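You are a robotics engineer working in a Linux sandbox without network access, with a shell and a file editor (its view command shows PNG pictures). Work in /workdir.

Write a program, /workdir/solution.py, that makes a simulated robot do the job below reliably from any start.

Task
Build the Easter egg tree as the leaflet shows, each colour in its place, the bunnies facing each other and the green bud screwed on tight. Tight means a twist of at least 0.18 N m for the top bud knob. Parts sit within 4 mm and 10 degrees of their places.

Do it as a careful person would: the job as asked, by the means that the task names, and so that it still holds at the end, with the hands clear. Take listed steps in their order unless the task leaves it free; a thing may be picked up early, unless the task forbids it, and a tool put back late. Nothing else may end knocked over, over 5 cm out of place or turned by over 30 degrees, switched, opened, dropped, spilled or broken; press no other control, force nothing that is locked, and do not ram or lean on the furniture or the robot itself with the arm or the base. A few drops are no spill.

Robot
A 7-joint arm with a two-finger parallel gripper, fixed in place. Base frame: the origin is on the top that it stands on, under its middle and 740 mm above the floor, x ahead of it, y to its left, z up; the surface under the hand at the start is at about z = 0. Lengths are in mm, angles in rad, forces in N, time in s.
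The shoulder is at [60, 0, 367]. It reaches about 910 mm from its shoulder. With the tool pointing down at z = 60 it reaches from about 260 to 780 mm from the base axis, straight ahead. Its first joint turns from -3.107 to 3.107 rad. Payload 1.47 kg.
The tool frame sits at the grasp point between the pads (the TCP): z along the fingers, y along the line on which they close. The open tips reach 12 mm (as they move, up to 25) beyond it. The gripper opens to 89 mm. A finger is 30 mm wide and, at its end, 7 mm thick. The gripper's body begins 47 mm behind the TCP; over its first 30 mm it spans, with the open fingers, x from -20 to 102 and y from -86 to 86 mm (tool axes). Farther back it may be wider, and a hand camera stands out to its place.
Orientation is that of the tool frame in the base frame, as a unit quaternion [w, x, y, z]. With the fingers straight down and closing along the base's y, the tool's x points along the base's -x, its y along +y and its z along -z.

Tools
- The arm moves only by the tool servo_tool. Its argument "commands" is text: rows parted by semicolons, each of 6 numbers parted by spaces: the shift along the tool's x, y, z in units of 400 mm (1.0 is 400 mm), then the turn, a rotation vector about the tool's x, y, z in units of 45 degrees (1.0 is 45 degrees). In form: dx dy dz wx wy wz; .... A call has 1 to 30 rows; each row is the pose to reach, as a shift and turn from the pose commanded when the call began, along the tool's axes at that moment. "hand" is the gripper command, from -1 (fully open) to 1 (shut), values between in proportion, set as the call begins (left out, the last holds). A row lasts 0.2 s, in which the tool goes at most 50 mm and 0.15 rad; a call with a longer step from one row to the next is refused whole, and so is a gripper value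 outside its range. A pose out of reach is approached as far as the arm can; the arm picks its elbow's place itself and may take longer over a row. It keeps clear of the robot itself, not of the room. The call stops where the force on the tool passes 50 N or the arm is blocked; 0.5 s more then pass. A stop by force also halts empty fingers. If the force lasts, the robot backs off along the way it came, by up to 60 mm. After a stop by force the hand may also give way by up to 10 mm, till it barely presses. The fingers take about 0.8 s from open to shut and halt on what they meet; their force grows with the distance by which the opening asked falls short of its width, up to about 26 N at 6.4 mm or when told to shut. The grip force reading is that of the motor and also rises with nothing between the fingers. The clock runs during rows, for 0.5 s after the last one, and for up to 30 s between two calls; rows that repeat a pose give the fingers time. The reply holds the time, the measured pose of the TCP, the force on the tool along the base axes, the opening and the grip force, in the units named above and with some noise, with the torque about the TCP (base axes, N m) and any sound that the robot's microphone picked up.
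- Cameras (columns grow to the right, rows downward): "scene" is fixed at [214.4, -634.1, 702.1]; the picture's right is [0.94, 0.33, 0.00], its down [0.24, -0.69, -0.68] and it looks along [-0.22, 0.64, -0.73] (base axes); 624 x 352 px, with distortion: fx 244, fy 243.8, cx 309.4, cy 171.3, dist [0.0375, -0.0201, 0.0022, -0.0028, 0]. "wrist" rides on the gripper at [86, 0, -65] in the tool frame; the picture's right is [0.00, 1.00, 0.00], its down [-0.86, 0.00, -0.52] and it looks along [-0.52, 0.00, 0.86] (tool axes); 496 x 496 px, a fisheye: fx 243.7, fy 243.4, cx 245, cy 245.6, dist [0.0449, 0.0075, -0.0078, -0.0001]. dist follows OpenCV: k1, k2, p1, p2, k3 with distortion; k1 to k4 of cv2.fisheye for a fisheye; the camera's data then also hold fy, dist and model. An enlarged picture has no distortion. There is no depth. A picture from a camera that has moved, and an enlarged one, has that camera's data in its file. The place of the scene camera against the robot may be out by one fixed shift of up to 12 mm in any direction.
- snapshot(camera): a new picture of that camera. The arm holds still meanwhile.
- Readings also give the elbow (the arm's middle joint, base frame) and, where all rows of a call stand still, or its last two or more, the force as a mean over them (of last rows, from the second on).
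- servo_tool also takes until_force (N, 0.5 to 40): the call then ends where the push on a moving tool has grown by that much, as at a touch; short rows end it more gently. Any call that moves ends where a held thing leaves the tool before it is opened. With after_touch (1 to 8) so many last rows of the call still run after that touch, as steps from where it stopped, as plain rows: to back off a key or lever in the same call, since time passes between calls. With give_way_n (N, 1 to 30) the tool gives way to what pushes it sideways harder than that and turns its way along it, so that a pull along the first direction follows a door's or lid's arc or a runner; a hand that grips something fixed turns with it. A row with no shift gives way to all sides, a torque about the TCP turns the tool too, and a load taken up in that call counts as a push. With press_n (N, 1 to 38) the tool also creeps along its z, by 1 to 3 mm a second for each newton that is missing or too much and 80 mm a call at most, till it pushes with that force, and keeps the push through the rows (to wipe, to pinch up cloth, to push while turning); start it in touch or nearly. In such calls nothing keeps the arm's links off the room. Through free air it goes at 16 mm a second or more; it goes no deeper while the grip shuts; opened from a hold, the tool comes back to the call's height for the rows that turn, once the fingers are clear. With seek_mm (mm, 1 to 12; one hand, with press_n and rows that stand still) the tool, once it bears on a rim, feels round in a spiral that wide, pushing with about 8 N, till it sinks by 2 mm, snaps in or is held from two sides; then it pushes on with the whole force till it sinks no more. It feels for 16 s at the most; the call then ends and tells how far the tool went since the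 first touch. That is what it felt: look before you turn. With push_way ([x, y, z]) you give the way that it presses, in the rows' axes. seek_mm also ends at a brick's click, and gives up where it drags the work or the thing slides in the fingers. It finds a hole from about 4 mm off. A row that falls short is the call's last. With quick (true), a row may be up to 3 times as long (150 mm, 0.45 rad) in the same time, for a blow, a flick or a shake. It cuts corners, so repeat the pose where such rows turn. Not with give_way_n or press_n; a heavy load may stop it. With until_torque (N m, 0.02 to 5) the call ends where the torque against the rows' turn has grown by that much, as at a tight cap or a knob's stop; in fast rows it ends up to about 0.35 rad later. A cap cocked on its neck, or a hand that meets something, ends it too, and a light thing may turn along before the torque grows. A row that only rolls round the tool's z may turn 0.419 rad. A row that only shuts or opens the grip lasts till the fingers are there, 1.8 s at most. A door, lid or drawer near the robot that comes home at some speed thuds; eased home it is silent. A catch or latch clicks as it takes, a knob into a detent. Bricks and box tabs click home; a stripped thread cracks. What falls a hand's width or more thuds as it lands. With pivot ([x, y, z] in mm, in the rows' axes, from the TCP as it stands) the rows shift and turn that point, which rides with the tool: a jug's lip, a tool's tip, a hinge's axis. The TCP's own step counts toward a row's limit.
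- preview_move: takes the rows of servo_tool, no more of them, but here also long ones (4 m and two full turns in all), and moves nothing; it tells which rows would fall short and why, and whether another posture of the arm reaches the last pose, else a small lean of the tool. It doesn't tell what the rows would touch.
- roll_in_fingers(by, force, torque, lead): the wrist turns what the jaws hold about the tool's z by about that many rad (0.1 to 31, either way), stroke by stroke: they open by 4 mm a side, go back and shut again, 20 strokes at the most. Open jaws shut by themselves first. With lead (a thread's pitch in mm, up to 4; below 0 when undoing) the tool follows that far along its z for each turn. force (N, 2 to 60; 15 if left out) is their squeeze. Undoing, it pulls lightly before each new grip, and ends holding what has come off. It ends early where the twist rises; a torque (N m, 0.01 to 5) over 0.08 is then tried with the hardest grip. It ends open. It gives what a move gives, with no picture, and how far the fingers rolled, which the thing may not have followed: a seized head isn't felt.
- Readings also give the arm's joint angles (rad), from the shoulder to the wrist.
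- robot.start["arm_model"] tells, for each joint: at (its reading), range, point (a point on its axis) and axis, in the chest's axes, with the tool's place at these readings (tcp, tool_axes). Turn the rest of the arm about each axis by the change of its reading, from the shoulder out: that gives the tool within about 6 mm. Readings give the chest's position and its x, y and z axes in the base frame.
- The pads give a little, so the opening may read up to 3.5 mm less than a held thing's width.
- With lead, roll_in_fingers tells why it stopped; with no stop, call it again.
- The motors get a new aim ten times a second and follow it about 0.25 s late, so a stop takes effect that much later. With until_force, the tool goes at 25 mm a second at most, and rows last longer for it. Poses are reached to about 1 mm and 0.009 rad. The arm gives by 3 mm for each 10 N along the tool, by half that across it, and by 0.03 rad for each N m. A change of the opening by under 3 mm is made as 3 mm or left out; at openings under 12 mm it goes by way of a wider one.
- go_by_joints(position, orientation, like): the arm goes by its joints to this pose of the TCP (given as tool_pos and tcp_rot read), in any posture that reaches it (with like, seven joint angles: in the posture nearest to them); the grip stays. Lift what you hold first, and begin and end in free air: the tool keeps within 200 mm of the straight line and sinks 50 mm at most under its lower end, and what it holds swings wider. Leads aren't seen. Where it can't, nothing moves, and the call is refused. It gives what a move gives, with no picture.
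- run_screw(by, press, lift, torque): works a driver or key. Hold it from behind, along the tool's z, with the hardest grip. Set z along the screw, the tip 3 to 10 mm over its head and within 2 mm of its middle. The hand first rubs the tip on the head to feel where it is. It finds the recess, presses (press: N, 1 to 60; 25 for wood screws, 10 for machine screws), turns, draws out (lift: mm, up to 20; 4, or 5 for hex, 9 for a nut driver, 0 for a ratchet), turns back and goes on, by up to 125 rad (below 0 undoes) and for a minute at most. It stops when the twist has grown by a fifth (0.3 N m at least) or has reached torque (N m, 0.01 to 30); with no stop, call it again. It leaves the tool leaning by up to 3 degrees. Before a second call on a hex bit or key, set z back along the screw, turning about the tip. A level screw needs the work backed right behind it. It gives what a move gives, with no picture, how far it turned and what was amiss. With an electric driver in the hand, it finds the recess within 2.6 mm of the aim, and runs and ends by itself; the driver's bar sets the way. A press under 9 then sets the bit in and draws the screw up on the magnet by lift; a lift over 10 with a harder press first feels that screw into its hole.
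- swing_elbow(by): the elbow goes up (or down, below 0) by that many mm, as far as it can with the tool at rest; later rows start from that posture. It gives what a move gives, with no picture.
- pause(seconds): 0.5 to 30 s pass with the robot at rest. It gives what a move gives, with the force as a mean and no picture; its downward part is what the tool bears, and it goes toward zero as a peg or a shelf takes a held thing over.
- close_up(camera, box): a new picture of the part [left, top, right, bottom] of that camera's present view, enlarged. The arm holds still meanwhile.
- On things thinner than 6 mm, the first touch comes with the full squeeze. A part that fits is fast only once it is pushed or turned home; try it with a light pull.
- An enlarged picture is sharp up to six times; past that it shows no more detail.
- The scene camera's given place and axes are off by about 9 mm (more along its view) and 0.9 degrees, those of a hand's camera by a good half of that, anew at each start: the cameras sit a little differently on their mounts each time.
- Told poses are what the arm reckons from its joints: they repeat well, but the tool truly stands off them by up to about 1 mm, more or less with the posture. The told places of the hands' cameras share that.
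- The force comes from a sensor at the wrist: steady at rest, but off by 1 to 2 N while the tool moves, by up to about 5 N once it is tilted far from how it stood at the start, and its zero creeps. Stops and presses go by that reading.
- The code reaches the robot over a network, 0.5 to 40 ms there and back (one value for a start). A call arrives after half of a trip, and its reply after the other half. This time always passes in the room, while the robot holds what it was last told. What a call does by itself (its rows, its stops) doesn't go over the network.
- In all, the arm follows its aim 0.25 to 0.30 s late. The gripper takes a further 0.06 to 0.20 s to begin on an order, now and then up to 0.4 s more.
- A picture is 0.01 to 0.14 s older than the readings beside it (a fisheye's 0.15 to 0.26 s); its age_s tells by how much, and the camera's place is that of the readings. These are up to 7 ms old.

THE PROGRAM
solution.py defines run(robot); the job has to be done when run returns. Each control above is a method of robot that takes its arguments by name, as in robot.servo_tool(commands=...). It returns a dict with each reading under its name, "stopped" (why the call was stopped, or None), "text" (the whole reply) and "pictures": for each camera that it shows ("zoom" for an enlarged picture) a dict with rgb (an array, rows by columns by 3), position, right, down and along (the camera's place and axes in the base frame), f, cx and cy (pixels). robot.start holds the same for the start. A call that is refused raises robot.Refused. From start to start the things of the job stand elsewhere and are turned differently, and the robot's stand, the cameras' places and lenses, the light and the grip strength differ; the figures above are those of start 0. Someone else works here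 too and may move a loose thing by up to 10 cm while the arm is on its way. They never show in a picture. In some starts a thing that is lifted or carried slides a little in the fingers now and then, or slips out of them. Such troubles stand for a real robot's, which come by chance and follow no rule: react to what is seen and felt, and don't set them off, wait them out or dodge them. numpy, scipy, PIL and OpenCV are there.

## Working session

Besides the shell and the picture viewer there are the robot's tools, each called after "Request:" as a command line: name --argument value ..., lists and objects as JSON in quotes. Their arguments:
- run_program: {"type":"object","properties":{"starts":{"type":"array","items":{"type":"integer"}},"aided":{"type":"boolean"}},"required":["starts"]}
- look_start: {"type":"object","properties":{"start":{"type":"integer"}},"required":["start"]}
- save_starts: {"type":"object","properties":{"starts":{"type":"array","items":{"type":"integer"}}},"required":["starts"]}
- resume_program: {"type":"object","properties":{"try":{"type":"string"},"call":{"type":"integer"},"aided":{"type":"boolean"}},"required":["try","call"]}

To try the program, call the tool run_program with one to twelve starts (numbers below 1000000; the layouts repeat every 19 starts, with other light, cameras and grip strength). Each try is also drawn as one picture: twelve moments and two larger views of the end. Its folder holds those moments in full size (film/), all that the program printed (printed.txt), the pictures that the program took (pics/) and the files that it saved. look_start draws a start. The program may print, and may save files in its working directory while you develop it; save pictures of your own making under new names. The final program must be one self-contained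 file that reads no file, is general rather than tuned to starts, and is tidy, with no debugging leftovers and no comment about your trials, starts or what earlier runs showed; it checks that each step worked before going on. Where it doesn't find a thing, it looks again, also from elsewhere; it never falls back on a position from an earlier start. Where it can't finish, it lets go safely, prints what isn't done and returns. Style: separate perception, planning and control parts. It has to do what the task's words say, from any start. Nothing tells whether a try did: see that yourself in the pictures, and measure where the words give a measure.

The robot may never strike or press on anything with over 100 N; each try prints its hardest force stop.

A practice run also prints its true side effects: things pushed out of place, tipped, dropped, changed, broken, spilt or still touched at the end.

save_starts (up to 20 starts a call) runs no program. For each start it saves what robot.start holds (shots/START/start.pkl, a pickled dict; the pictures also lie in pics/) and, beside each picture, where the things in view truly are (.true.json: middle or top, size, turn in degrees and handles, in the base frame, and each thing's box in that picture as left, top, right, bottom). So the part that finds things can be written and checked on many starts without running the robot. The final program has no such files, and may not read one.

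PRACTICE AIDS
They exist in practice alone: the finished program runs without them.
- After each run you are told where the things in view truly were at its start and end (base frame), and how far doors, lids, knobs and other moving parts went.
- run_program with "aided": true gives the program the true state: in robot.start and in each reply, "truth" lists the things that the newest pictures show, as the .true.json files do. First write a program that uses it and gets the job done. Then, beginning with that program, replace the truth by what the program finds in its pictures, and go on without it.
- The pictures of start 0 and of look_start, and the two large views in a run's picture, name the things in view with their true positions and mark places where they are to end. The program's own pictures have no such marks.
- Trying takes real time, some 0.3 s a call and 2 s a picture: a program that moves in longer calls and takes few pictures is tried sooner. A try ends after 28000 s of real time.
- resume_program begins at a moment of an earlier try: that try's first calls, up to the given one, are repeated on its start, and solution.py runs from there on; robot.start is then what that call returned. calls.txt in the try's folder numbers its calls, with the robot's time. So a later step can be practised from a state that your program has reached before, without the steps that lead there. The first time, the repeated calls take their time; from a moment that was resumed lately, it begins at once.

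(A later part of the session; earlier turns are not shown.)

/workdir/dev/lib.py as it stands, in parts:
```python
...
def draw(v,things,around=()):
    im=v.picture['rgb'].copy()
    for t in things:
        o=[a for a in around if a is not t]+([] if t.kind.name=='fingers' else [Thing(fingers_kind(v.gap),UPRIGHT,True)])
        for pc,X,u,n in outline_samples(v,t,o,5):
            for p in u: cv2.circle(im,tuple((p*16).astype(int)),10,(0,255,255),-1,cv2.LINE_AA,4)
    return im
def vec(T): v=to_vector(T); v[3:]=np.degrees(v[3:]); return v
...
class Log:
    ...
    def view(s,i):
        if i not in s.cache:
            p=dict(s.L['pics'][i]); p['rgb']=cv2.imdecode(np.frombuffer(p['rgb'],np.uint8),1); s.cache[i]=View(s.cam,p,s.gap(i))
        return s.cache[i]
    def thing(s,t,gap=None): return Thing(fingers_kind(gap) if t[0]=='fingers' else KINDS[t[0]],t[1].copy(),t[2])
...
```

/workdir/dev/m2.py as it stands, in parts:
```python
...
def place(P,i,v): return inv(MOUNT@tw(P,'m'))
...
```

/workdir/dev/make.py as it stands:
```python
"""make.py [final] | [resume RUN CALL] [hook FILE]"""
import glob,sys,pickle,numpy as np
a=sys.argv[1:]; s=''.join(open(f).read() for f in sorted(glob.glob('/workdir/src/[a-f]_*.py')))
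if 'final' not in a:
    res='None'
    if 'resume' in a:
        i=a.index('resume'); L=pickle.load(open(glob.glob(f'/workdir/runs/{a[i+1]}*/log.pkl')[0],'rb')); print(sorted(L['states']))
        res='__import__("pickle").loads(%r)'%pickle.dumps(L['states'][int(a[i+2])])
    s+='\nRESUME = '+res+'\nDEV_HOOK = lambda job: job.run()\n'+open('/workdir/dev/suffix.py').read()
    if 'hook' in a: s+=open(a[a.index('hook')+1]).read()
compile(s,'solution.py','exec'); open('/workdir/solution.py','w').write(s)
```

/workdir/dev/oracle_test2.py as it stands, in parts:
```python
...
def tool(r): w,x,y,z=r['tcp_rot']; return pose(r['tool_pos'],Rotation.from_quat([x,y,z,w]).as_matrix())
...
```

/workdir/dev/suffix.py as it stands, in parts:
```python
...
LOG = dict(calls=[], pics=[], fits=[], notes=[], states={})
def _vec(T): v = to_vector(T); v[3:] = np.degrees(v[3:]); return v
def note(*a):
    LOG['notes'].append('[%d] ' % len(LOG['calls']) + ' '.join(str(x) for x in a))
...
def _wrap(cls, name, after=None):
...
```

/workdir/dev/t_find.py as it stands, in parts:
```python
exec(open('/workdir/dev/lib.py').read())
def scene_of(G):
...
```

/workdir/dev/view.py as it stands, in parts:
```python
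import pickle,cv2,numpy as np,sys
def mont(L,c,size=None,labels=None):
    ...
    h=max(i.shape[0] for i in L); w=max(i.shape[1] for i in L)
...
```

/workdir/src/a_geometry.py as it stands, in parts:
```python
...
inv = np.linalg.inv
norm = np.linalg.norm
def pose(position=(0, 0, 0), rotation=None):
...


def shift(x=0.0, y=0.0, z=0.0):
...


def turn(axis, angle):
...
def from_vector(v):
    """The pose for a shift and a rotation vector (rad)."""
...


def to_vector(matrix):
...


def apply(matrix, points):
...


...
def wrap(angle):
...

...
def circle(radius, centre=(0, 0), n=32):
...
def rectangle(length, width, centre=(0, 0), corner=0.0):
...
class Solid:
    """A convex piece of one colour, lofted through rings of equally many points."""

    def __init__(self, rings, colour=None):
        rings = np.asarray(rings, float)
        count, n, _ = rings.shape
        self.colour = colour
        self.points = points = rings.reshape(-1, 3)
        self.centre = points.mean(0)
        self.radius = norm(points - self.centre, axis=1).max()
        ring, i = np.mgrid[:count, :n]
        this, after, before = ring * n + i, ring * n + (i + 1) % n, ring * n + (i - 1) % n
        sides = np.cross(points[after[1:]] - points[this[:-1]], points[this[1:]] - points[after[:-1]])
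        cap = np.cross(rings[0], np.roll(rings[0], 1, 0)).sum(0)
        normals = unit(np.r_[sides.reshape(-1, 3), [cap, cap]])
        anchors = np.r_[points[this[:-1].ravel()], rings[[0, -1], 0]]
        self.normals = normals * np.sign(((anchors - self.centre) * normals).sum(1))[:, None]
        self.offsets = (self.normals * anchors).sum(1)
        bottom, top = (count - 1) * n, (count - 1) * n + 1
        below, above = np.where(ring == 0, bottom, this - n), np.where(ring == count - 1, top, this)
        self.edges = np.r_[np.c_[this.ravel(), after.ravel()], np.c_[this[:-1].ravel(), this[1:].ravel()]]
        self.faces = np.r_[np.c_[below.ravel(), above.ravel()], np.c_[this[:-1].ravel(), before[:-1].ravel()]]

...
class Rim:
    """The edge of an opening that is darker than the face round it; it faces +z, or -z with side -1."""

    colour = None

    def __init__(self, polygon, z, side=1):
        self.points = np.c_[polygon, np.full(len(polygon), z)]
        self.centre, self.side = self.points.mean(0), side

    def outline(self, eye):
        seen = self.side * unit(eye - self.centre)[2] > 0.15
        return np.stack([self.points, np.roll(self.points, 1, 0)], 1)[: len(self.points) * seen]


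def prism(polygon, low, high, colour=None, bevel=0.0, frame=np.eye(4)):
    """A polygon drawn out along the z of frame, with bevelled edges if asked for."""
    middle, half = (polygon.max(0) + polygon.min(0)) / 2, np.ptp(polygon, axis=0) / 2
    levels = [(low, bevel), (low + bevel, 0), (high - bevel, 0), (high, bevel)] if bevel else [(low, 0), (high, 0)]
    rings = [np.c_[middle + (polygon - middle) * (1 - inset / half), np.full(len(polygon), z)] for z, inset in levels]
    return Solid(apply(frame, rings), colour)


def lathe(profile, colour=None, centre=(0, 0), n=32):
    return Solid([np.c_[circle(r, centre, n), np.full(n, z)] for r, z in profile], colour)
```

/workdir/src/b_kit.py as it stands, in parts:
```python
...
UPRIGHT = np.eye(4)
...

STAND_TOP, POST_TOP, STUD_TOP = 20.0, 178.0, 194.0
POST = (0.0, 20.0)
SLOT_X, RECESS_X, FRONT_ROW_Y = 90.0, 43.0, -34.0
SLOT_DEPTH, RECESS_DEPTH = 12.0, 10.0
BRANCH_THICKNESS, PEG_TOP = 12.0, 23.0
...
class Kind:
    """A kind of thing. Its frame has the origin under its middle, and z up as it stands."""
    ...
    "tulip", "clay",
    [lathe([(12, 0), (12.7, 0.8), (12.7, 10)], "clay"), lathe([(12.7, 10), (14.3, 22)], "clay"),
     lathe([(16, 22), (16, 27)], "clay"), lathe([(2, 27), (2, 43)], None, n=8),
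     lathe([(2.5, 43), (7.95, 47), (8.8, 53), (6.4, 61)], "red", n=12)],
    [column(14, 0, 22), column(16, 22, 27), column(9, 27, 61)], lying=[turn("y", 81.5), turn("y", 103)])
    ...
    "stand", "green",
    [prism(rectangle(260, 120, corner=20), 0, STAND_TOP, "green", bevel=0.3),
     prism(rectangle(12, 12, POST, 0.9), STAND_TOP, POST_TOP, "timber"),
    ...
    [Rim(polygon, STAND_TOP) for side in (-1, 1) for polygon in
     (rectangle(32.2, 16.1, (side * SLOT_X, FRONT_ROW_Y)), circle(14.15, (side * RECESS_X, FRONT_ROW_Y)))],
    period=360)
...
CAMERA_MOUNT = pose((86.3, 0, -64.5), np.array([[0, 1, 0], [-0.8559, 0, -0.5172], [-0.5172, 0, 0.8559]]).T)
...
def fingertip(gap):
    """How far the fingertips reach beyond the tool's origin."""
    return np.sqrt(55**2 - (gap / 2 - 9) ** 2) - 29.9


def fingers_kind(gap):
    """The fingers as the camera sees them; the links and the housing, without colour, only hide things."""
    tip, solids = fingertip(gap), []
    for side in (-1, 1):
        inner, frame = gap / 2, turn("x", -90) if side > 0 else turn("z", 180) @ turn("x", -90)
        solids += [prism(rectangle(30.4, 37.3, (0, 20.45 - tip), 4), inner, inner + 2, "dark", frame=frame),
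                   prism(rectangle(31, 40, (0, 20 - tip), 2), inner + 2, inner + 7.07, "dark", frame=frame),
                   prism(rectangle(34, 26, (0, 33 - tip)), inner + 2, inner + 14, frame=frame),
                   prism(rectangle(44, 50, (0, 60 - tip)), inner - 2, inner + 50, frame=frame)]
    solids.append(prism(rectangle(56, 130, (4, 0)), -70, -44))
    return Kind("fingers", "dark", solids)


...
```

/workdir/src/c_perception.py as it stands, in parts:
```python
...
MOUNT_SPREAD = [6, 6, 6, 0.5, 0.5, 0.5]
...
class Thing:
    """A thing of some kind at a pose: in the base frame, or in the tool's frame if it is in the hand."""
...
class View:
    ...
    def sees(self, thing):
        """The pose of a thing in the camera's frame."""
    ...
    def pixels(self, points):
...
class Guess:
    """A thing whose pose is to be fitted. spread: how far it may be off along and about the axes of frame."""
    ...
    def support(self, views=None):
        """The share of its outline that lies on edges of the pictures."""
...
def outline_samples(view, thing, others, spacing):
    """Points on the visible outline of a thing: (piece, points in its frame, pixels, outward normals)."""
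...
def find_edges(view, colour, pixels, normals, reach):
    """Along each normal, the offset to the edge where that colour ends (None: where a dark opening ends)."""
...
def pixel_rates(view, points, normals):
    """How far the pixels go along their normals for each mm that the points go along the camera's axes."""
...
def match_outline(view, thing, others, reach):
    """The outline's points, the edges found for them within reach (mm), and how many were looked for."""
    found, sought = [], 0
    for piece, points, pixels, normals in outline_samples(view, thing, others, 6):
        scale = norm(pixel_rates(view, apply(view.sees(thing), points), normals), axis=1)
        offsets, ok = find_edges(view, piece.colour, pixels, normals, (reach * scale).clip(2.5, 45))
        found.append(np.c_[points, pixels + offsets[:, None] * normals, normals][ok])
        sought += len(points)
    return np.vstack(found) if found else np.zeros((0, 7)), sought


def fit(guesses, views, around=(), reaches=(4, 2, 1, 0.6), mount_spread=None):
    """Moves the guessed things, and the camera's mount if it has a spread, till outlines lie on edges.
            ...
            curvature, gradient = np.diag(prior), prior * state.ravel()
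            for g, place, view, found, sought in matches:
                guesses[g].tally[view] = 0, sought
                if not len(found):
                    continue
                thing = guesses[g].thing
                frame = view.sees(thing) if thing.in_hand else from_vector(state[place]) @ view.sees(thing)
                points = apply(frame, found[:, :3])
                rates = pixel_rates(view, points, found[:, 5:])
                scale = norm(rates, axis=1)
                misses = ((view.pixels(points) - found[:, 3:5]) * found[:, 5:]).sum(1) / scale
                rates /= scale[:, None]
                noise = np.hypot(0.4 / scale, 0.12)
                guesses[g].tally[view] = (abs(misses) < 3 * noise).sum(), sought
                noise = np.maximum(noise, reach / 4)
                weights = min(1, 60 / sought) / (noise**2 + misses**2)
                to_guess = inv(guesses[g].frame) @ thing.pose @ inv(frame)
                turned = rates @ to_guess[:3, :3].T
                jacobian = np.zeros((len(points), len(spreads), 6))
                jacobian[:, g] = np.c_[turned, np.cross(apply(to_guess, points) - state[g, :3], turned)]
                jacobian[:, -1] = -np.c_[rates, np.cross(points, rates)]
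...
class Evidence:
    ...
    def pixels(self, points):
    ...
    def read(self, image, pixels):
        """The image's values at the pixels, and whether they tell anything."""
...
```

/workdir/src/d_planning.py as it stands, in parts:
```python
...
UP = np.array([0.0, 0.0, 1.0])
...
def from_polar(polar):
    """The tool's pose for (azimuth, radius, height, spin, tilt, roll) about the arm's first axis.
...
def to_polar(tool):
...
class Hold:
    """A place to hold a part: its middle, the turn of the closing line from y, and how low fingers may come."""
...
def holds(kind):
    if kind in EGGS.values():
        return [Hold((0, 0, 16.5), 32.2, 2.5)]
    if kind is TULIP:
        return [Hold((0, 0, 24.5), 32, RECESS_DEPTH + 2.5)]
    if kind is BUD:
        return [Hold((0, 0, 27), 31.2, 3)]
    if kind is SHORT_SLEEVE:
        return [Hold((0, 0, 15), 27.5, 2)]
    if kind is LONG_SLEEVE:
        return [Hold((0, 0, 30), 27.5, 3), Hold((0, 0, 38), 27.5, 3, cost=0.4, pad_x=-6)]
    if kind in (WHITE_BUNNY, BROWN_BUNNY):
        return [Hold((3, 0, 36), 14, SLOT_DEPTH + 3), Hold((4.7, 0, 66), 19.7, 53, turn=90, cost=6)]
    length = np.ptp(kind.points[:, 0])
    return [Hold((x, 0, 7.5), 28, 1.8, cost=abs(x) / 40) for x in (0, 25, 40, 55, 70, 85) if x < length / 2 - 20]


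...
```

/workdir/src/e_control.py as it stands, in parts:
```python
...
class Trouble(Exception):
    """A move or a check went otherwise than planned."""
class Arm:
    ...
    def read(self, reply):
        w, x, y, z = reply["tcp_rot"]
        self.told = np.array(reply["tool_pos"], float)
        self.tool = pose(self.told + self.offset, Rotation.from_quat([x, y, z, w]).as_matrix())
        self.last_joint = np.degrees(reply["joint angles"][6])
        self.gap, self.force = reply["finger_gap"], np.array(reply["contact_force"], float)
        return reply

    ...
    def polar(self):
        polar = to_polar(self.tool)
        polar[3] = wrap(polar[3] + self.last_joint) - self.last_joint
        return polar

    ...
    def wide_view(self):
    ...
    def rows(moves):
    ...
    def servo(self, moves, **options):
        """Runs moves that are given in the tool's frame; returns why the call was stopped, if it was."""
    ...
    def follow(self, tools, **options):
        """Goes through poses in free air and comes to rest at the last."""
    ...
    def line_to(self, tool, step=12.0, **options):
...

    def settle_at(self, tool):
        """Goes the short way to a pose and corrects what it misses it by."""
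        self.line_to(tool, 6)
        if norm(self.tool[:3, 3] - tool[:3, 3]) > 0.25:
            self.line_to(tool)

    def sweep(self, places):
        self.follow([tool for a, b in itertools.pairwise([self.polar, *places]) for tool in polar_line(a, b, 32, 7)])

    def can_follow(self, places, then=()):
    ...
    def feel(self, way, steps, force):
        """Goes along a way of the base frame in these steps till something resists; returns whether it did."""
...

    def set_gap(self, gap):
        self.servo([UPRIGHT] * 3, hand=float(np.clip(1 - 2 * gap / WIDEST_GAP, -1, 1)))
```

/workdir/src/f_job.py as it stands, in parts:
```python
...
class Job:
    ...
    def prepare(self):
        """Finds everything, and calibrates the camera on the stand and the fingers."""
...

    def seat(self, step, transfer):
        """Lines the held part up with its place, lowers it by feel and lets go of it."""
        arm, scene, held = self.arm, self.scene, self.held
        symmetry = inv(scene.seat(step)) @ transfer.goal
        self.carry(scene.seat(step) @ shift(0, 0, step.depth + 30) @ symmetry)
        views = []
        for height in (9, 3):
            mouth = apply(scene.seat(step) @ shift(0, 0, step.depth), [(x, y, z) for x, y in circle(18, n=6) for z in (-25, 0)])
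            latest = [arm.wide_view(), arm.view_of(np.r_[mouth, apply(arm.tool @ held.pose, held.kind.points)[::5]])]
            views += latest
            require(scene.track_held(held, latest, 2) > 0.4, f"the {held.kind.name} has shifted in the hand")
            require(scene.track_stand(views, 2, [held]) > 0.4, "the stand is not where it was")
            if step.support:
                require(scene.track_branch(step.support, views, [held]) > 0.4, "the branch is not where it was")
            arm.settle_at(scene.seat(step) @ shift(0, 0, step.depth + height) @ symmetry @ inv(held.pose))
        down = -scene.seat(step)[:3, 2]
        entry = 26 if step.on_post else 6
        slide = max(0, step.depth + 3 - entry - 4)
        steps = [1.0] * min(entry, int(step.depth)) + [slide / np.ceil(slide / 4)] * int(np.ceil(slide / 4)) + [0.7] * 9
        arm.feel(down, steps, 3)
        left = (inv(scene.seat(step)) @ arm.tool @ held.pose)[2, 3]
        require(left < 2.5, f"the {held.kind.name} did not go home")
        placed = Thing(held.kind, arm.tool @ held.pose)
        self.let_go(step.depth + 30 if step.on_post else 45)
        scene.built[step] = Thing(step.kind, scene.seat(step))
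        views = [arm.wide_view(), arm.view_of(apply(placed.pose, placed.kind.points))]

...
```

View /workdir/tmp/a.png

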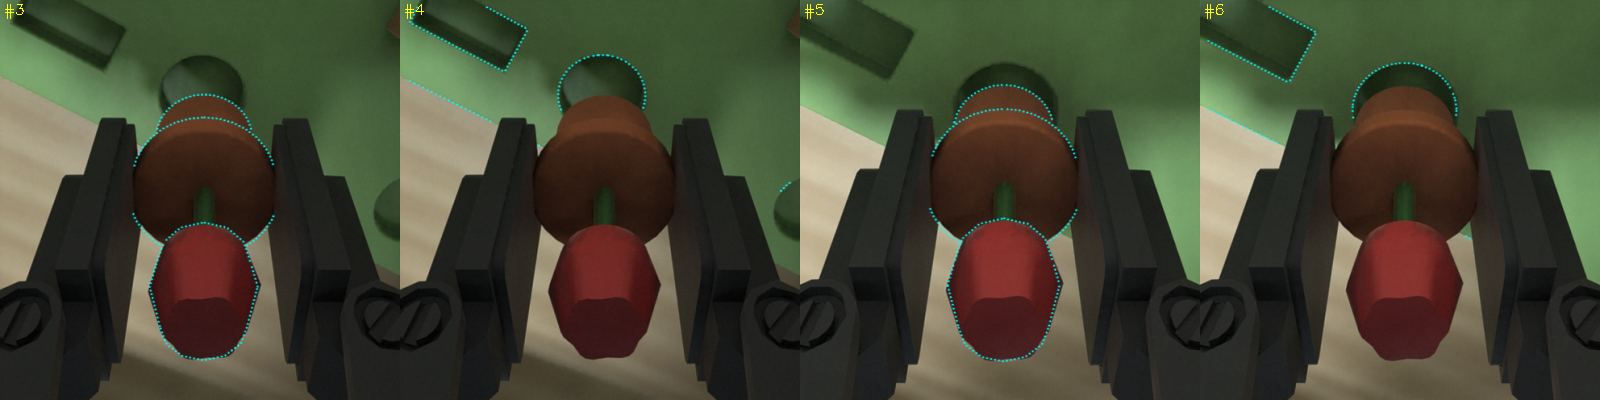

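```bash
cd /workdir && cat > tmp/h1.py <<'E'
def DEV_HOOK(job):
    job.prepare(); a=job.arm
    for c in ([-20,420,200,0,12,0],[-30,300,120,-11,12,0]):
        a.sweep([np.array(c,float)]); base=from_polar(c); note('arrive',np.round(a.told-base[:3,3],2).tolist(),np.round(_vec(inv(base)@a.tool)[3:],2).tolist())
        for k in range(3):
            a.servo([UPRIGHT]*2); note(' wait',np.round(a.told-base[:3,3],2).tolist())
        for ax in range(3):
            o=[]; cmd=0
            for d in (.3,.3,.3,.3,-.3,-.3,-.3,-.3,-1,-1,1,1,5,-5):
                v=np.zeros(3); v[ax]=d; cmd+=d; a.servo([pose(base[:3,:3].T@v)]*3); o.append('%.1f:%.1f'%(cmd,(a.told-base[:3,3])[ax]))
            note(ax,' '.join(o),np.round(a.told-base[:3,3],2).tolist())
E
python3 dev/make.py resume 015 71 hook tmp/h1.py
```

```text
[71, 86]
```

Request:
resume_program --try "015_start0" --call 71

```text
start 0: the program ran to its end; ended at 163 s after 93 calls; force stops 0; side effects: none; picture: runs/017_start0/film.png
truly, at the start (base frame, mm): tree stand middle [327.0, 129.0, 97.0], turned -94.0 degrees; short trunk sleeve middle [343.0, 615.0, 11.0], turned 166.0 degrees; long branch middle [332.0, 307.0, 12.0], turned 5.0 degrees; painted egg middle [445.0, -327.0, 21.0], turned 27.0 degrees; painted egg middle [506.0, -86.0, 21.0], turned -3.0 degrees; painted egg middle [329.0, -144.0, 21.0], turned -179.0 degrees; painted egg middle [279.0, -253.0, 21.0], turned 52.0 degrees; long trunk sleeve middle [286.0, 494.0, 25.0], turned -123.0 degrees; medium branch middle [355.0, 400.0, 12.0], turned -178.0 degrees; painted egg middle [197.0, -247.0, 21.0], turned -25.0 degrees; painted egg middle [413.0, -214.0, 21.0], turned 49.0 degrees; long trunk sleeve middle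 [378.0, 484.0, 25.0], turned 126.0 degrees; short branch middle [110.0, 460.0, 12.0], turned 112.0 degrees; painted egg middle [432.0, -38.0, 21.0], turned 165.0 degrees; painted egg middle [62.0, -292.0, 21.0], turned 115.0 degrees; wooden bunny middle [221.0, -134.0, 38.0], turned -65.0 degrees
truly, at the end (base frame, mm): tree stand middle [327.0, 129.0, 97.0], turned -94.0 degrees; short trunk sleeve middle [343.0, 615.0, 11.0], turned 166.0 degrees; long branch middle [332.0, 307.0, 12.0], turned 5.0 degrees; painted egg middle [445.0, -327.0, 21.0], turned 27.0 degrees; painted egg middle [506.0, -86.0, 21.0], turned -3.0 degrees; painted egg middle [329.0, -144.0, 21.0], turned -179.0 degrees; painted egg middle [279.0, -253.0, 21.0], turned 52.0 degrees; long trunk sleeve middle [286.0, 494.0, 25.0], turned -123.0 degrees; medium branch middle [355.0, 400.0, 12.0], turned -178.0 degrees; painted egg middle [197.0, -247.0, 21.0], turned -25.0 degrees; painted egg middle [413.0, -214.0, 21.0], turned 49.0 degrees; long trunk sleeve middle [378.0, 484.0, 25.0], turned 126.0 degrees; short branch middle [110.0, 460.0, 12.0], turned 112.0 degrees; painted egg middle [432.0, -38.0, 21.0], turned 165.0 degrees; painted egg middle [62.0, -292.0, 21.0], turned 115.0 degrees; wooden bunny middle [221.0, -134.0, 38.0], turned -65.0 degrees
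93 calls 1 pics 29s (robot 29s) []
```

```bash
cd /workdir && cat runs/017_start0/notes.txt | cut -c1-200
```

```text
[2] arrive [-0.07, -0.65, 1.4] [0.01, -0.11, -0.09]
[3]  wait [0.03, -0.75, 1.5]
[4]  wait [0.03, -0.65, 1.5]
[5]  wait [0.03, -0.65, 1.5]
[19] 0 0.3:1.1 0.6:1.1 0.9:1.1 1.2:1.5 0.9:1.5 0.6:1.5 0.3:0.7 -0.0:0.7 -1.0:-0.3 -2.0:-1.6 -1.0:-0.5 0.0:1.0 5.0:5.3 0.0:0.7 [0.73, -0.85, 1.9]
[33] 1 0.3:-0.9 0.6:0.0 0.9:0.0 1.2:0.0 0.9:0.0 0.6:0.0 0.3:0.0 -0.0:-0.7 -1.0:-1.8 -2.0:-3.0 -1.0:-1.8 0.0:-0.6 5.0:4.6 0.0:-0.1 [0.23, -0.05, 1.8]
[47] 2 0.3:1.8 0.6:2.8 0.9:2.8 1.2:2.8 0.9:2.8 0.6:2.8 0.3:1.6 -0.0:1.7 -1.0:0.9 -2.0:-0.4 -1.0:0.7 0.0:1.8 5.0:7.2 0.0:1.8 [0.43, -0.75, 1.8]
[48] arrive [0.59, -0.3, -0.7] [0.26, 0.42, -0.24]
[49]  wait [0.69, -0.3, -0.7]
[50]  wait [0.59, -0.3, -0.7]
[51]  wait [0.69, -0.3, -0.7]
[65] 0 0.3:0.7 0.6:0.7 0.9:1.6 1.2:1.6 0.9:1.6 0.6:1.6 0.3:0.6 -0.0:0.6 -1.0:-0.3 -2.0:-1.2 -1.0:-0.2 0.0:0.7 5.0:5.8 0.0:0.9 [0.89, -0.6, -0.7]
[79] 1 0.3:-0.6 0.6:0.1 0.9:0.1 1.2:0.1 0.9:0.1 0.6:0.1 0.3:-0.7 -0.0:-0.7 -1.0:-1.7 -2.0:-3.1 -1.0:-2.0 0.0:-0.7 5.0:4.3 0.0:-0.6 [0.69, -0.6, 0.2]
[93] 2 0.3:0.1 0.6:0.1 0.9:0.1 1.2:1.1 0.9:1.1 0.6:0.0 0.3:0.1 -0.0:0.1 -1.0:-1.1 -2.0:-2.2 -1.0:-1.2 0.0:-0.4 5.0:5.0 0.0:-0.5 [0.39, -0.5, -0.5]
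```

```bash
cd /workdir && cat > tmp/h1.py <<'E'
def DEV_HOOK(job):
    job.prepare(); a=job.arm; down=a.tool[:3,:3].T@-UP
    def t(tag,moves,**k):
        try: a.servo(moves,**k); r=LOG['calls'][-1][2]; note(tag,a.told,a.force,r['ft_torque'],r['clock'],np.round(to_polar(a.tool)[3:],1),r['text'].split('\n')[-1][:260] if 'chest axes' not in r['text'].split('\n')[-1] else '')
        except Trouble as e: note(tag,e)
    t('still',[UPRIGHT]*3)
    t('give',[pose(down*d) for d in np.arange(1,11)*1.],give_way_n=1.5,until_force=6)
    t('still',[UPRIGHT]*3)
    t('up',[pose(-down*d) for d in (4,8,12,12)])
    t('side',[pose(a.tool[:3,:3].T@[-2.5,0,0])]*3)
    t('feel',[pose(down*d) for d in np.arange(1,14)*1.],until_force=2)
    t('seek',[UPRIGHT]*3,seek_mm=4,press_n=6,push_way=list(map(float,down)))
    t('still',[UPRIGHT]*3)
    a.wide_view()
    t('up',[pose(-down*d) for d in (4,8,12,16,16)])
    t('side',[pose(a.tool[:3,:3].T@[0,30,0])]*3)
    t('feel top',[pose(down*d) for d in np.arange(1,14)*1.],until_force=2)
E
python3 dev/make.py resume 016 28 hook tmp/h1.py; tail -2 runs/016_start0/calls.txt
```

```text
[1, 28]
98 93.5 s servo_tool
99 95.7 s servo_tool
```

Request:
resume_program --try "016_start0" --call 99

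```text
start 0: the program ran to its end; ended at 117 s after 13 calls; force stops 0; side effects: et pot0 is still touched; picture: runs/018_start0/film.png
truly, at the start (base frame, mm): tree stand middle [327.0, 129.0, 97.0], turned -94.0 degrees; short trunk sleeve middle [343.0, 615.0, 11.0], turned 166.0 degrees; long branch middle [332.0, 307.0, 12.0], turned 5.0 degrees; painted egg middle [445.0, -327.0, 21.0], turned 27.0 degrees; painted egg middle [506.0, -86.0, 21.0], turned -3.0 degrees; painted egg middle [329.0, -144.0, 21.0], turned -179.0 degrees; painted egg middle [279.0, -253.0, 21.0], turned 52.0 degrees; long trunk sleeve middle [286.0, 494.0, 25.0], turned -123.0 degrees; medium branch middle [355.0, 400.0, 12.0], turned -178.0 degrees; painted egg middle [197.0, -247.0, 21.0], turned -25.0 degrees; painted egg middle [413.0, -214.0, 21.0], turned 49.0 degrees; long trunk sleeve middle [378.0, 484.0, 25.0], turned 126.0 degrees; short branch middle [110.0, 460.0, 12.0], turned 112.0 degrees; painted egg middle [432.0, -38.0, 21.0], turned 165.0 degrees; painted egg middle [62.0, -292.0, 21.0], turned 115.0 degrees; wooden bunny middle [221.0, -134.0, 38.0], turned -65.0 degrees
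truly, at the end (base frame, mm): tree stand middle [327.0, 129.0, 97.0], turned -94.0 degrees; long branch middle [332.0, 307.0, 12.0], turned 5.0 degrees; painted egg middle [445.0, -327.0, 21.0], turned 27.0 degrees; painted egg middle [506.0, -86.0, 21.0], turned -3.0 degrees; painted egg middle [329.0, -144.0, 21.0], turned -179.0 degrees; painted egg middle [279.0, -253.0, 21.0], turned 52.0 degrees; medium branch middle [355.0, 400.0, 12.0], turned -178.0 degrees; painted egg middle [197.0, -247.0, 21.0], turned -25.0 degrees; painted egg middle [413.0, -214.0, 21.0], turned 49.0 degrees; long trunk sleeve middle [378.0, 484.0, 25.0], turned 126.0 degrees; short branch middle [110.0, 460.0, 12.0], turned 112.0 degrees; painted egg middle [432.0, -38.0, 21.0], turned 165.0 degrees; painted egg middle [62.0, -292.0, 21.0], turned 115.0 degrees; wooden bunny middle [221.0, -134.0, 38.0], turned -65.0 degrees; potted wooden tulip middle [296.0, 204.0, 54.0], turned 150.0 degrees; wooden bunny middle [336.0, -70.0, 38.0], turned -52.0 degrees
13 calls 2 pics 8s (robot 8s) []
```

```bash
cd /workdir && cat runs/018_start0/notes.txt | cut -c1-400
```

```text
[2] still [291.8 171.8  57.4] [ 0.7  2.2 -0.4] [0.12, -0.02, 0.02] 96.9 [-10.3  12.7  -0.5] 
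[3] give [291.8 172.2  55.5] [0.6 0.6 0.3] [0.07, -0.01, 0.02] 98.4 [-10.5  12.8  -0.5] stopped in row 5: the force on the tool changed by as much as was asked; the commanded pose now lies on the row's line, as far along as the tool got
[4] still [291.8 172.2  55.6] [ 0.3 -0.2  0.3] [0.08, 0.02, 0.03] 99.5 [-10.5  12.8  -0.5] 
[5] up [291.8 172.5  67.6] [-0.1 -0.1  0.1] [0.02, 0.01, 0.01] 100.8 [-10.4  12.7  -0.5] 
[6] side [289.9 172.   67.8] [ 0.1 -0.2  0.6] [0.03, 0.06, 0.02] 102.0 [-10.7  12.8  -0.5] 
[7] feel [289.7 172.3  63.1] [ 0.5 -0.4  0.4] [0.05, 0.01, 0.02] 103.9 [-10.8  12.8  -0.5] stopped in row 7: the force on the tool changed by as much as was asked; the commanded pose now lies on the row's line, as far along as the tool got
[8] seek [291.6 172.6  55.5] [ 0.9 -1.1  1.5] [0.06, -0.05, 0.03] 110.7 [-10.6  13.1  -1. ] stopped in row 3: it sank and bears again, or is held from two sides; the commanded pose is now the measured one
[9] still [291.6 172.6  55.5] [ 0.4 -1.1  1.2] [0.04, -0.03, 0.02] 111.8 [-10.6  13.1  -1. ] 
[11] up [291.3 173.   71.5] [-0.1 -0.5  0.2] [0.08, 0.0, 0.03] 113.4 [-10.7  13.1  -1. ] 
[12] side [291.7 203.   71.2] [ 0.  -0.3  0.6] [0.05, 0.04, 0.02] 114.5 [-15.1  13.1  -1. ] 
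[13] feel top [291.9 202.4  63.5] [ 0.  -0.4  0.4] [0.06, 0.04, 0.03] 117.2 [-15.   12.9  -1.1] stopped in row 11: the force on the tool changed by as much as was asked; the commanded pose now lies on the row's line, as far along as the tool got
```

```bash
cd /workdir && cat > dev/shapefit.py <<'E'
exec(open('/workdir/dev/lib.py').read())
from scipy.optimize import least_squares
def pieces(k): return [s for s in k.solids if s.colour]+k.rims
def edges_of(p):
    if isinstance(p,Rim): n=len(p.points); return np.c_[np.arange(n),(np.arange(n)+1)%n]
    return p.edges
def shapefit(make,p0,groups,sig=1.5,reaches=(2,1.2,.8,.6),mount=None,place=(.25,.05),verbose=True):
    """groups: dict(thing,views,around,spread[,make]); shape params are shared"""
    names=list(p0); x0=np.array([p0[n] for n in names],float); xs=x0.copy()
    cams=list(dict.fromkeys(v.camera for g in groups for v in g['views'])); e0=[c.error.copy() for c in cams]
    places=list(dict.fromkeys((id(v.camera),v.place) for g in groups for v in g['views']))
    first=[g['thing'].pose.copy() for g in groups]; cen=[pose(g['thing'].centre) for g in groups]
    rad=lambda s:np.r_[s[:3],np.radians(s[3:])]
    sp=np.concatenate([np.broadcast_to(sig,len(xs)).astype(float)]+[rad(g['spread']) for g in groups]+[rad(mount or [1e-4]*6)]*len(cams)+[rad([place[0]]*3+[place[1]]*3)]*len(places)); z=np.zeros(len(sp)); n=len(xs)
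    def unpack(z):
        d=z*sp; P=dict(zip(names,x0+d[:n])); r=d[n:].reshape(-1,6); return P,r[:len(groups)],r[len(groups):len(groups)+len(cams)],r[len(groups)+len(cams):]
    def kinds(P):
        c={}
        return [c.setdefault(id(g.get('make',make)),None) or c.__setitem__(id(g.get('make',make)),g.get('make',make)(P)) or c[id(g.get('make',make))] for g in groups]
    for reach in reaches:
        P,gp,mp,pp=unpack(z); K=kinds(P); M=[]
        for c,e,m in zip(cams,e0,mp): c.error=e@from_vector(m)
        for i,g in enumerate(groups):
            t=g['thing']; t.kind=K[i]; t.pose=cen[i]@from_vector(gp[i])@inv(cen[i])@first[i]
            for v in g['views']:
                oth=list(g.get('around',[]))+([] if t.kind.name=='fingers' else [Thing(fingers_kind(v.gap),UPRIGHT,True)]); rows=[]; off=np.cumsum([0]+[len(p.points) for p in pieces(t.kind)]); tot=0
                for pc,X,u,nn in outline_samples(v,t,oth,6):
                    sc=norm(pixel_rates(v,apply(v.sees(t),X),nn),axis=1); o,ok=find_edges(v,pc.colour,u,nn,(reach*sc).clip(2.5,45)); tot+=len(X)
                    ed=edges_of(pc); A,B=pc.points[ed[:,0]],pc.points[ed[:,1]]; D=B-A
                    tt=(((X[:,None]-A)*D).sum(2)/((D*D).sum(1)+1e-9)).clip(0,1); j=norm(A+tt[...,None]*D-X[:,None],axis=2).argmin(1); k=pieces(t.kind).index(pc)
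                    rows.append(np.c_[ed[j]+off[k],tt[np.arange(len(X)),j],u+o[:,None]*nn,nn,sc][ok])
                if rows and len(np.vstack(rows)): M.append((i,v,np.vstack(rows),min(1,100/tot)**.5,tot))
        def misses(z):
            P,gp,mp,pp=unpack(z); key=tuple(P.values())
            if misses.key!=key: misses.key=key; misses.pts=[np.vstack([p.points for p in pieces(k)]) for k in kinds(P)]
            o=[]; Ts=[cen[i]@from_vector(gp[i])@inv(cen[i])@first[i] for i in range(len(groups))]; ms=[CAMERA_MOUNT@e@from_vector(m) for e,m in zip(e0,mp)]
            for i,v,R,w,_ in M:
                pts=misses.pts[i]; X=pts[R[:,0].astype(int)]*(1-R[:,2:3])+pts[R[:,1].astype(int)]*R[:,2:3]; m=ms[cams.index(v.camera)]
                F=inv(m)@Ts[i] if groups[i]['thing'].in_hand else from_vector(pp[places.index((id(v.camera),v.place))])@inv(v.tool@m)@Ts[i]
                o.append(((v.pixels(apply(F,X))-R[:,3:5])*R[:,5:7]).sum(1)/R[:,7])
            return o
        misses.key=None
        noise=np.concatenate([np.hypot(.4/R[:,7],.08) for _,_,R,_,_ in M]); ww=np.concatenate([np.full(len(R),w) for _,_,R,w,_ in M])
        for it in range(2):
            r0=np.concatenate(misses(z)); J=np.stack([(np.concatenate(misses(z+1e-3*np.eye(len(z))[k]))-r0)/1e-3 for k in range(len(z))],1); dz=np.zeros(len(z))
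            for _ in range(6):
                r=r0+J@dz; W=ww**2/(np.maximum(noise,reach/6)**2+r**2); H=J.T@(W[:,None]*J)+np.eye(len(z)); dz=-np.linalg.solve(H,J.T@(W*r0)+z)
            z=z+dz
    P,gp,mp,pp=unpack(z); K=kinds(P); sd=np.sqrt(np.diag(inv(H)))[:n]*sp[:n]
    for c,e,m in zip(cams,e0,mp): c.error=e@from_vector(m)
    for i,g in enumerate(groups): g['thing'].kind=K[i]; g['thing'].pose=cen[i]@from_vector(gp[i])@inv(cen[i])@first[i]
    r=np.concatenate(misses(z))
    if verbose: print(', '.join('%s %.2f±%.2f'%(k,P[k],s) for k,s in zip(names,sd)),'| med %.3f'%np.median(abs(r)),'support %.2f'%((abs(r)<3*noise).sum()/sum(m[4] for m in M)))
    return P
def stand_make(P):
    post=(0,P['py']); return Kind('stand','green',[prism(rectangle(P['L'],P['W'],corner=P['c']),0,P['H'],'green',bevel=P['bv']),prism(rectangle(P['pw'],P['pw'],post,P['pc']),P['H'],P['pt'],'timber'),
      lathe([(P['sr'],P['pt']),(P['sr'],P['st']-1),(P['sr']-P['sb'],P['st'])],'white',post,16)],[],[Rim(pl,P['H']) for s in(-1,1) for pl in (rectangle(P['sl'],P['sw'],(s*P['sx'],P['fy'])),circle(P['rr'],(s*P['rx'],P['fy'])))],period=360)
STAND0=dict(L=260,W=120,c=20,H=21.5,bv=.5,py=20,pw=12,pc=.9,pt=179,sr=4,st=194,sb=.7,sl=32.2,sw=16.1,sx=90,fy=-34,rr=14.15,rx=43)
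E
python3 - <<'E'
exec(open('/workdir/dev/shapefit.py').read())
G=Log('015'); f=G.fits[2]; G.cam.error=f['error']; st=G.thing(f['guesses'][-1]['thing']); st.pose=shift(0,0,-1.3)@st.pose
sv=[G.view(i) for i in f['guesses'][-1]['views']]+[G.view(i) for i in (11,12,13,14,9,10)]
H=Log('016'); H.cam=G.cam; sv+=[H.view(i) for i in (5,6,7,8)]
t0=time.time(); shapefit(stand_make,STAND0,[dict(thing=st,views=sv,spread=[3,3,3,.2,.2,1])],mount=[3,3,3,.3,.3,.3]); print(vec(st.pose),vec(G.cam.error),time.time()-t0)
E
```

```text
L 259.24±0.20, W 119.48±0.10, c 20.26±0.13, H 19.72±0.34, bv 0.11±0.10, py 20.13±0.07, pw 11.74±0.14, pc 0.71±0.27, pt 177.73±0.47, sr 3.94±0.05, st 191.42±0.57, sb 1.08±0.31, sl 31.91±0.07, sw 16.12±0.05, sx 89.96±0.08, fy -33.92±0.04, rr 14.04±0.02, rx 42.88±0.04 | med 0.149 support 0.91
[326.53 129.19   2.29  -0.04  -0.02 -94.2 ] [ 0.55  3.66  6.08  0.17  0.13 -0.16] 1.6982452869415283
```

```bash
cd /workdir && python3 - <<'E'
p='src/b_kit.py'; s=open(p).read()
s=s.replace("STAND_TOP, POST_TOP, STUD_TOP = 20.0, 178.0, 194.0","STAND_TOP, POST_TOP, STUD_TOP = 22.0, 180.0, 194.0").replace("SLOT_DEPTH, RECESS_DEPTH = 12.0, 10.0","SLOT_DEPTH, RECESS_DEPTH = 12.0, 8.0")
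s=s.replace('prism(rectangle(260, 120, corner=20), 0, STAND_TOP, "green", bevel=0.3)','prism(rectangle(259.6, 119.6, corner=20), 2, STAND_TOP, "green", bevel=0.3)')
s=s.replace("rectangle(32.2, 16.1, (side","rectangle(32, 16.1, (side").replace("circle(14.15,","circle(14.05,")
open(p,'w').write(s)
E
python3 - <<'E'
exec(open('/workdir/dev/shapefit.py').read())
def fmake(gap):
    def make(P):
        tip=fingertip(gap)+P['dt']; solids=[]
        for side in (-1,1):
            inner,frame=gap/2+P['di'],turn('x',-90) if side>0 else turn('z',180)@turn('x',-90)
            solids+=[prism(rectangle(P['pw'],37.3,(0,18.65+P['pt']-tip),P['pc']),inner,inner+P['t1'],'dark',frame=frame),prism(rectangle(P['w'],40,(0,20-tip),P['c']),inner+P['t1'],inner+P['t2'],'dark',frame=frame),
                     prism(rectangle(34,26,(0,33-tip)),inner+2,inner+14,frame=frame),prism(rectangle(44,50,(0,60-tip)),inner-2,inner+50,frame=frame)]
        return Kind('fingers','dark',solids)
    return make
gs=[]
for r in ('015',):
    G=Log(r); f=G.fits[2]; G.cam.error=f['error']; st=G.thing(f['guesses'][-1]['thing']); st.pose[2,3]=0
    sv=[G.view(i) for i in f['guesses'][-1]['views']]; fv=[G.view(g['views'][0]) for g in f['guesses'][:-1]]
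    g=Guess(st,[8,8,.3,.1,.1,3]); fit([g],sv,[],(2,1,.6,.6),MOUNT_SPREAD); print('stand only',vec(G.cam.error),vec(st.pose),g.support())
    for v in fv+[G.view(45)]:
        t=Thing(fingers_kind(v.gap),UPRIGHT,True); g=Guess(t,[3,3,3,.01,.01,.01]); fit([g],[v],[],(3,2,1,.6)); print(v.gap,t.pose[:3,3],g.support())
        gs.append(dict(thing=Thing(fingers_kind(v.gap),UPRIGHT,True),views=[v],spread=[.1,.3,.1,.05,.05,.05],make=fmake(v.gap)))
shapefit(None,dict(dt=0,di=0,pw=30.4,pt=1.8,pc=4,t1=2,w=31,c=2,t2=7.07),gs)
out([draw(g['views'][0],[g['thing']]) for g in gs],4,'a',450)
E
```

```text
stand only [ 0.58  3.4   5.65  0.14  0.12 -0.14] [326.4  129.15   0.08  -0.12   0.05 -94.24] 0.9325200152497141
45.1 [ 0.33  0.13 -0.45] 0.5669291338582677
29.9 [ 0.46  0.07 -0.27] 0.86
15.2 [-0.17  0.13  0.21] 0.718562874251497
45.1 [0.43 0.1  0.91] 0.8903225806451613
dt 0.24±0.51, di 0.05±0.02, pw 29.17±0.25, pt 0.94±0.52, pc 2.64±0.41, t1 1.94±0.11, w 32.27±0.30, c 3.69±0.76, t2 6.90±0.05 | med 0.019 support 0.82
```

View /workdir/tmp/a.png

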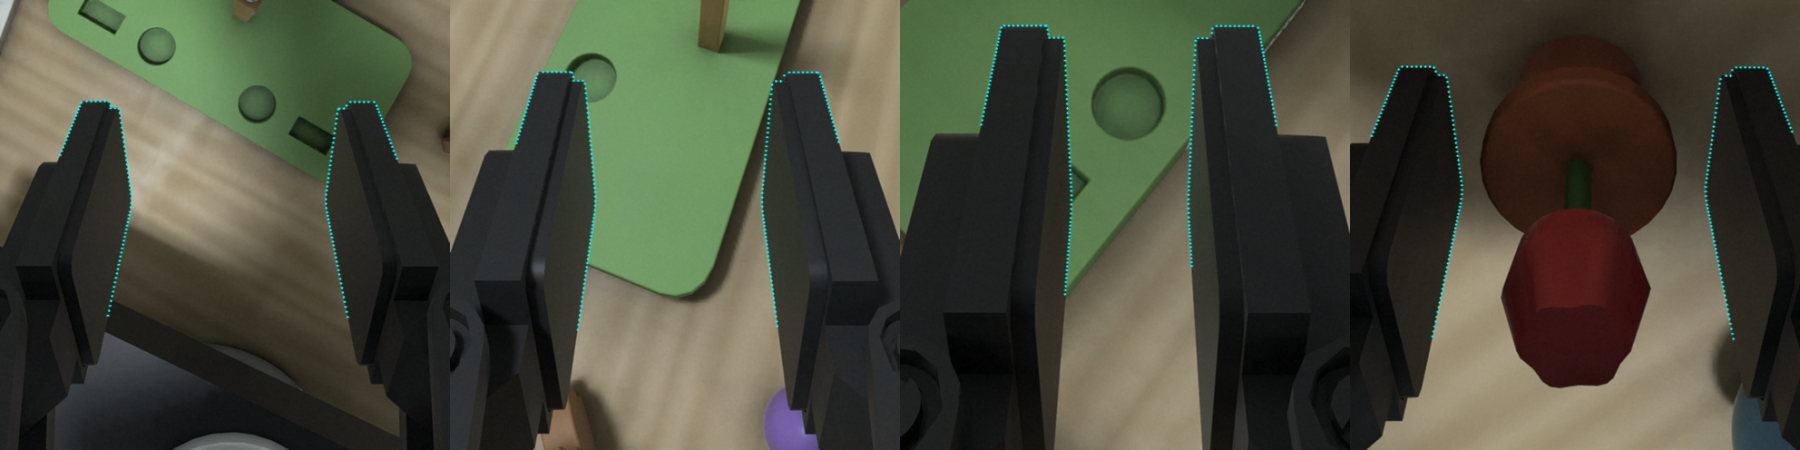

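```bash
cd /workdir && python3 - <<'E'
p='src/a_geometry.py'; s=open(p).read()
s=s.replace('''    """A convex piece of one colour, lofted through rings of equally many points."""

    def __init__(self, rings, colour=None):''','''    """A convex piece of one colour, lofted through rings of equally many points; true to within tolerance."""

    def __init__(self, rings, colour=None, tolerance=0.12):''').replace("        self.colour = colour\n        self.points = points","        self.colour, self.tolerance = colour, tolerance\n        self.points = points")
s=s.replace("    colour = None\n\n    def __init__(self, polygon","    colour, tolerance = None, 0.12\n\n    def __init__(self, polygon")
s=s.replace("bevel=0.0, frame=np.eye(4)):","bevel=0.0, frame=np.eye(4), tolerance=0.12):").replace("return Solid(apply(frame, rings), colour)","return Solid(apply(frame, rings), colour, tolerance)")
s=s.replace("def lathe(profile, colour=None, centre=(0, 0), n=32):","def lathe(profile, colour=None, centre=(0, 0), n=32, tolerance=0.12):").replace("for r, z in profile], colour)","for r, z in profile], colour, tolerance)")
open(p,'w').write(s)
p='src/c_perception.py'; s=open(p).read()
s=s.replace("found.append(np.c_[points, pixels + offsets[:, None] * normals, normals][ok])","found.append(np.c_[points, pixels + offsets[:, None] * normals, normals, np.full(len(ok), piece.tolerance)][ok])")
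s=s.replace("np.zeros((0, 7)), sought","np.zeros((0, 8)), sought").replace("found[:, 5:]","found[:, 5:7]").replace("noise = np.hypot(0.4 / scale, 0.12)","noise = np.hypot(0.4 / scale, found[:, 7])")
s=s.replace("(reach * scale).clip(2.5, 45))","(max(reach, 2 * piece.tolerance) * scale).clip(2.5, 45))")
open(p,'w').write(s)
p='src/b_kit.py'; s=open(p).read()
s=s.replace('''"red", n=12)]''','''"red", n=12, tolerance=1)]''')
s=s.replace("** 2) - 29.9","** 2) - 29.7")
s=s.replace('''prism(rectangle(30.4, 37.3, (0, 20.45 - tip), 4), inner, inner + 2,''','''prism(rectangle(29.2, 37.3, (0, 19.6 - tip), 2.6), inner, inner + 2,''').replace('''rectangle(31, 40, (0, 20 - tip), 2), inner + 2, inner + 7.07,''','''rectangle(32.2, 40, (0, 20 - tip), 3.7), inner + 2, inner + 6.95,''')
open(p,'w').write(s)
E
python3 - <<'E'
exec(open('/workdir/dev/shapefit.py').read())
def tmake(P): return Kind('tulip','clay',[lathe([(P['r0']-P['b'],0),(P['r0'],P['b']),(P['r1'],P['z1'])],'clay'),lathe([(P['r2'],P['z1']),(P['r2'],P['z2'])],'clay'),lathe([(2,27),(2,43)],None,n=8),lathe([(2.5,43),(8.5,47),(9.5,53),(7,61)],None,n=12)])
gs=[]; err=from_vector(np.r_[.58,3.4,5.65,np.radians([.14,.12,-.14])])
for r,n in (('015',46),('016',1)):
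    G=Log(r); G.cam.error=err; f=G.fits[n]; gs.append(dict(thing=G.thing(f['guesses'][0]['thing']),views=[G.view(i) for i,_ in f['views']],spread=[2,2,.5,.05,.05,.001])); gs[-1]['thing'].pose=pose(gs[-1]['thing'].pose[:3,3]*[1,1,0])
f=G.fits[5]; gs.append(dict(thing=G.thing(f['guesses'][0]['thing']),views=[G.view(i) for i in (4,6,8)],spread=[1,.3,1,.3,.3,.001]))
shapefit(tmake,dict(r0=12.5,b=.7,r1=14.3,z1=22,r2=16,z2=27),gs); print([vec(g['thing'].pose) for g in gs],vec(inv(G.view(3).tool)@gs[1]['thing'].pose))
out([draw(v,[g['thing']]) for g in gs[1:] for v in g['views'][1:]],4,'a',450)
E
```

```text
r0 12.73±0.05, b 0.86±0.56, r1 13.66±0.21, z1 21.32±0.51, r2 16.12±0.06, z2 25.94±0.48 | med 0.044 support 0.70
[array([ 370.24, -273.28,   -0.08,    0.  ,    0.03,    0.  ]), array([ 370.16, -273.19,    0.05,    0.01,    0.01,    0.  ]), array([  -4.14,   -0.03,   40.31, -178.66,   -0.09,  -18.58])] [  -4.25   -0.12   40.11 -161.18   66.68  -16.11]
```

View /workdir/tmp/a.png

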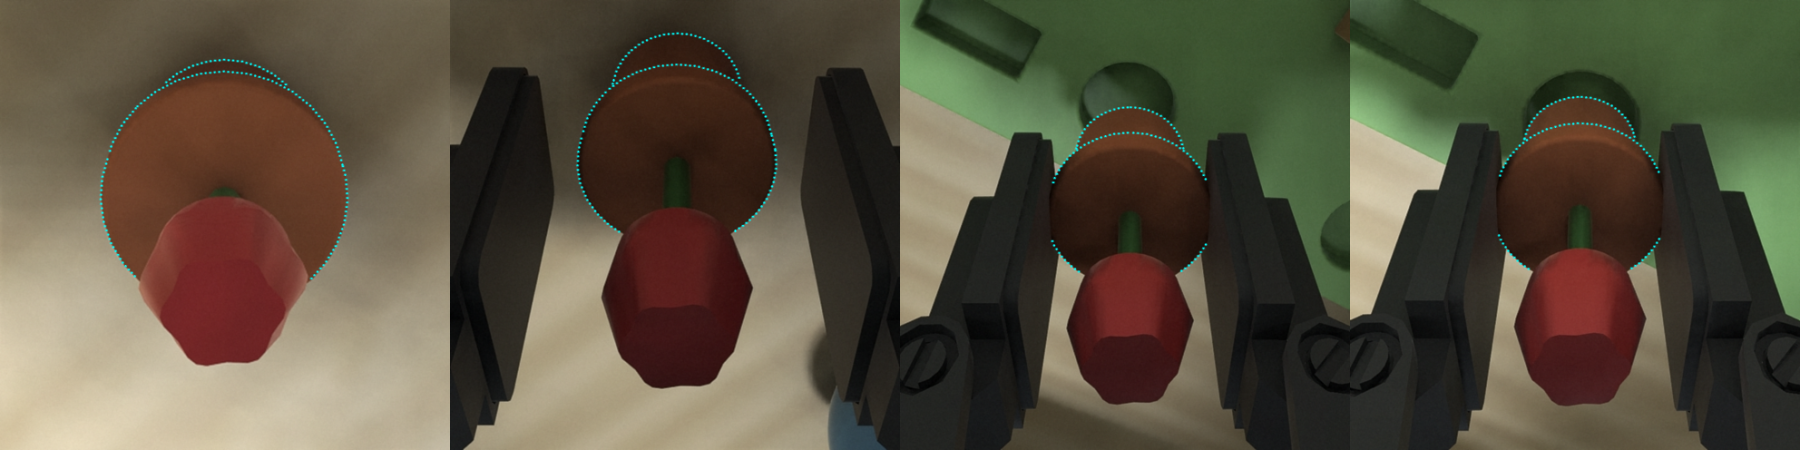

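```bash
cd /workdir && python3 - <<'E'
p='src/b_kit.py'; s=open(p).read()
s=s.replace('''    [lathe([(12, 0), (12.7, 0.8), (12.7, 10)], "clay"), lathe([(12.7, 10), (14.3, 22)], "clay"),
     lathe([(16, 22), (16, 27)], "clay"), lathe([(2, 27), (2, 43)], None, n=8),
     lathe([(2.5, 43), (7.95, 47), (8.8, 53), (6.4, 61)],''','''    [lathe([(11.9, 0), (12.73, 0.86), (13.66, 21.3)], "clay"), lathe([(16.1, 21.3), (16.1, 26)], "clay"),
     lathe([(2, 26), (2, 43)], None, n=8),
     lathe([(2.5, 43), (8.1, 47), (9.1, 53), (6.6, 61)],''')
open(p,'w').write(s)
p='src/d_planning.py'; s=open(p).read()
s=s.replace("Hold((0, 0, 24.5), 32,","Hold((0, 0, 23.7), 32,")
open(p,'w').write(s)
p='src/e_control.py'; s=open(p).read()
s=s.replace('''        self.last_joint = np.degrees(reply["joint angles"][6])
''','''        *_, roll, pitch, spin = reply["joint angles"]
        self.winding = np.degrees(spin + roll * np.cos(pitch))
''').replace("wrap(polar[3] + self.last_joint) - self.last_joint","wrap(polar[3] + self.winding) - self.winding")
i=s.index("    def settle_at("); j=s.index("    def sweep(")
s=s[:i]+'''    def settle_at(self, tool):
        """Goes the short way to a pose. The arm ignores tiny steps, so each correction is a small hop."""
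        self.line_to(tool, 6)
        for _ in range(3):
            miss = to_vector(inv(tool) @ self.tool)
            if norm(self.tool[:2, 3] - tool[:2, 3]) > 0.25 or np.degrees(norm(miss[3:])) > 0.3:
                self.follow([shift(0, 0, 2.5) @ tool, tool])

'''+s[j:]
s=s.replace('''    def set_gap(''','''    def seek(self, way, radius, force):
        """Presses along a way of the base frame and feels round till the held part sinks in."""
        self.servo([UPRIGHT] * 3, seek_mm=radius, press_n=force, push_way=(self.tool[:3, :3].T @ way).tolist())

    def set_gap(''')
open(p,'w').write(s)
p='src/f_job.py'; s=open(p).read()
i=s.index("        down = -scene.seat(step)[:3, 2]"); j=s.index("        placed = Thing(")
s=s[:i]+'''        self.insert(step)
'''+s[j:]
s=s.replace('''    def seat(self, step, transfer):''','''    def insert(self, step):
        """Lowers the held part home by feel; where it meets a rim, it feels round for the way in."""
        arm, seat = self.arm, self.scene.seat(step)
        down, aligned = -seat[:3, 2], arm.tool

        def height():
            return (inv(seat) @ arm.tool @ self.held.pose)[2, 3]

        for attempt in range(5):
            heights = [height()]
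            while heights[-1] > -3:
                sliding = 9 < heights[-1] < step.depth - 20
                heights.append(heights[-1] - (4 if sliding else 1.2))
            arm.feel(down, -np.diff(heights), 3)
            if height() < 1.5:
                return
            arm.seek(down, 3, 4)
        raise Trouble(f"the {self.held.kind.name} did not go home")

    def seat(self, step, transfer):''')
open(p,'w').write(s)
E
cat >> dev/suffix.py <<'E'
_wrap(Arm, 'seek', lambda a, r, *x, **k: note('seek', a.tool[:3, 3], a.force, str(LOG['calls'][-1][2]['stopped'])[16:90]))
_wrap(Job, 'insert', lambda j, r, s: note('home', (inv(j.scene.seat(s)) @ j.arm.tool @ j.held.pose)[:3, 3]))
E
python3 dev/make.py
```

```text
(no output)
```

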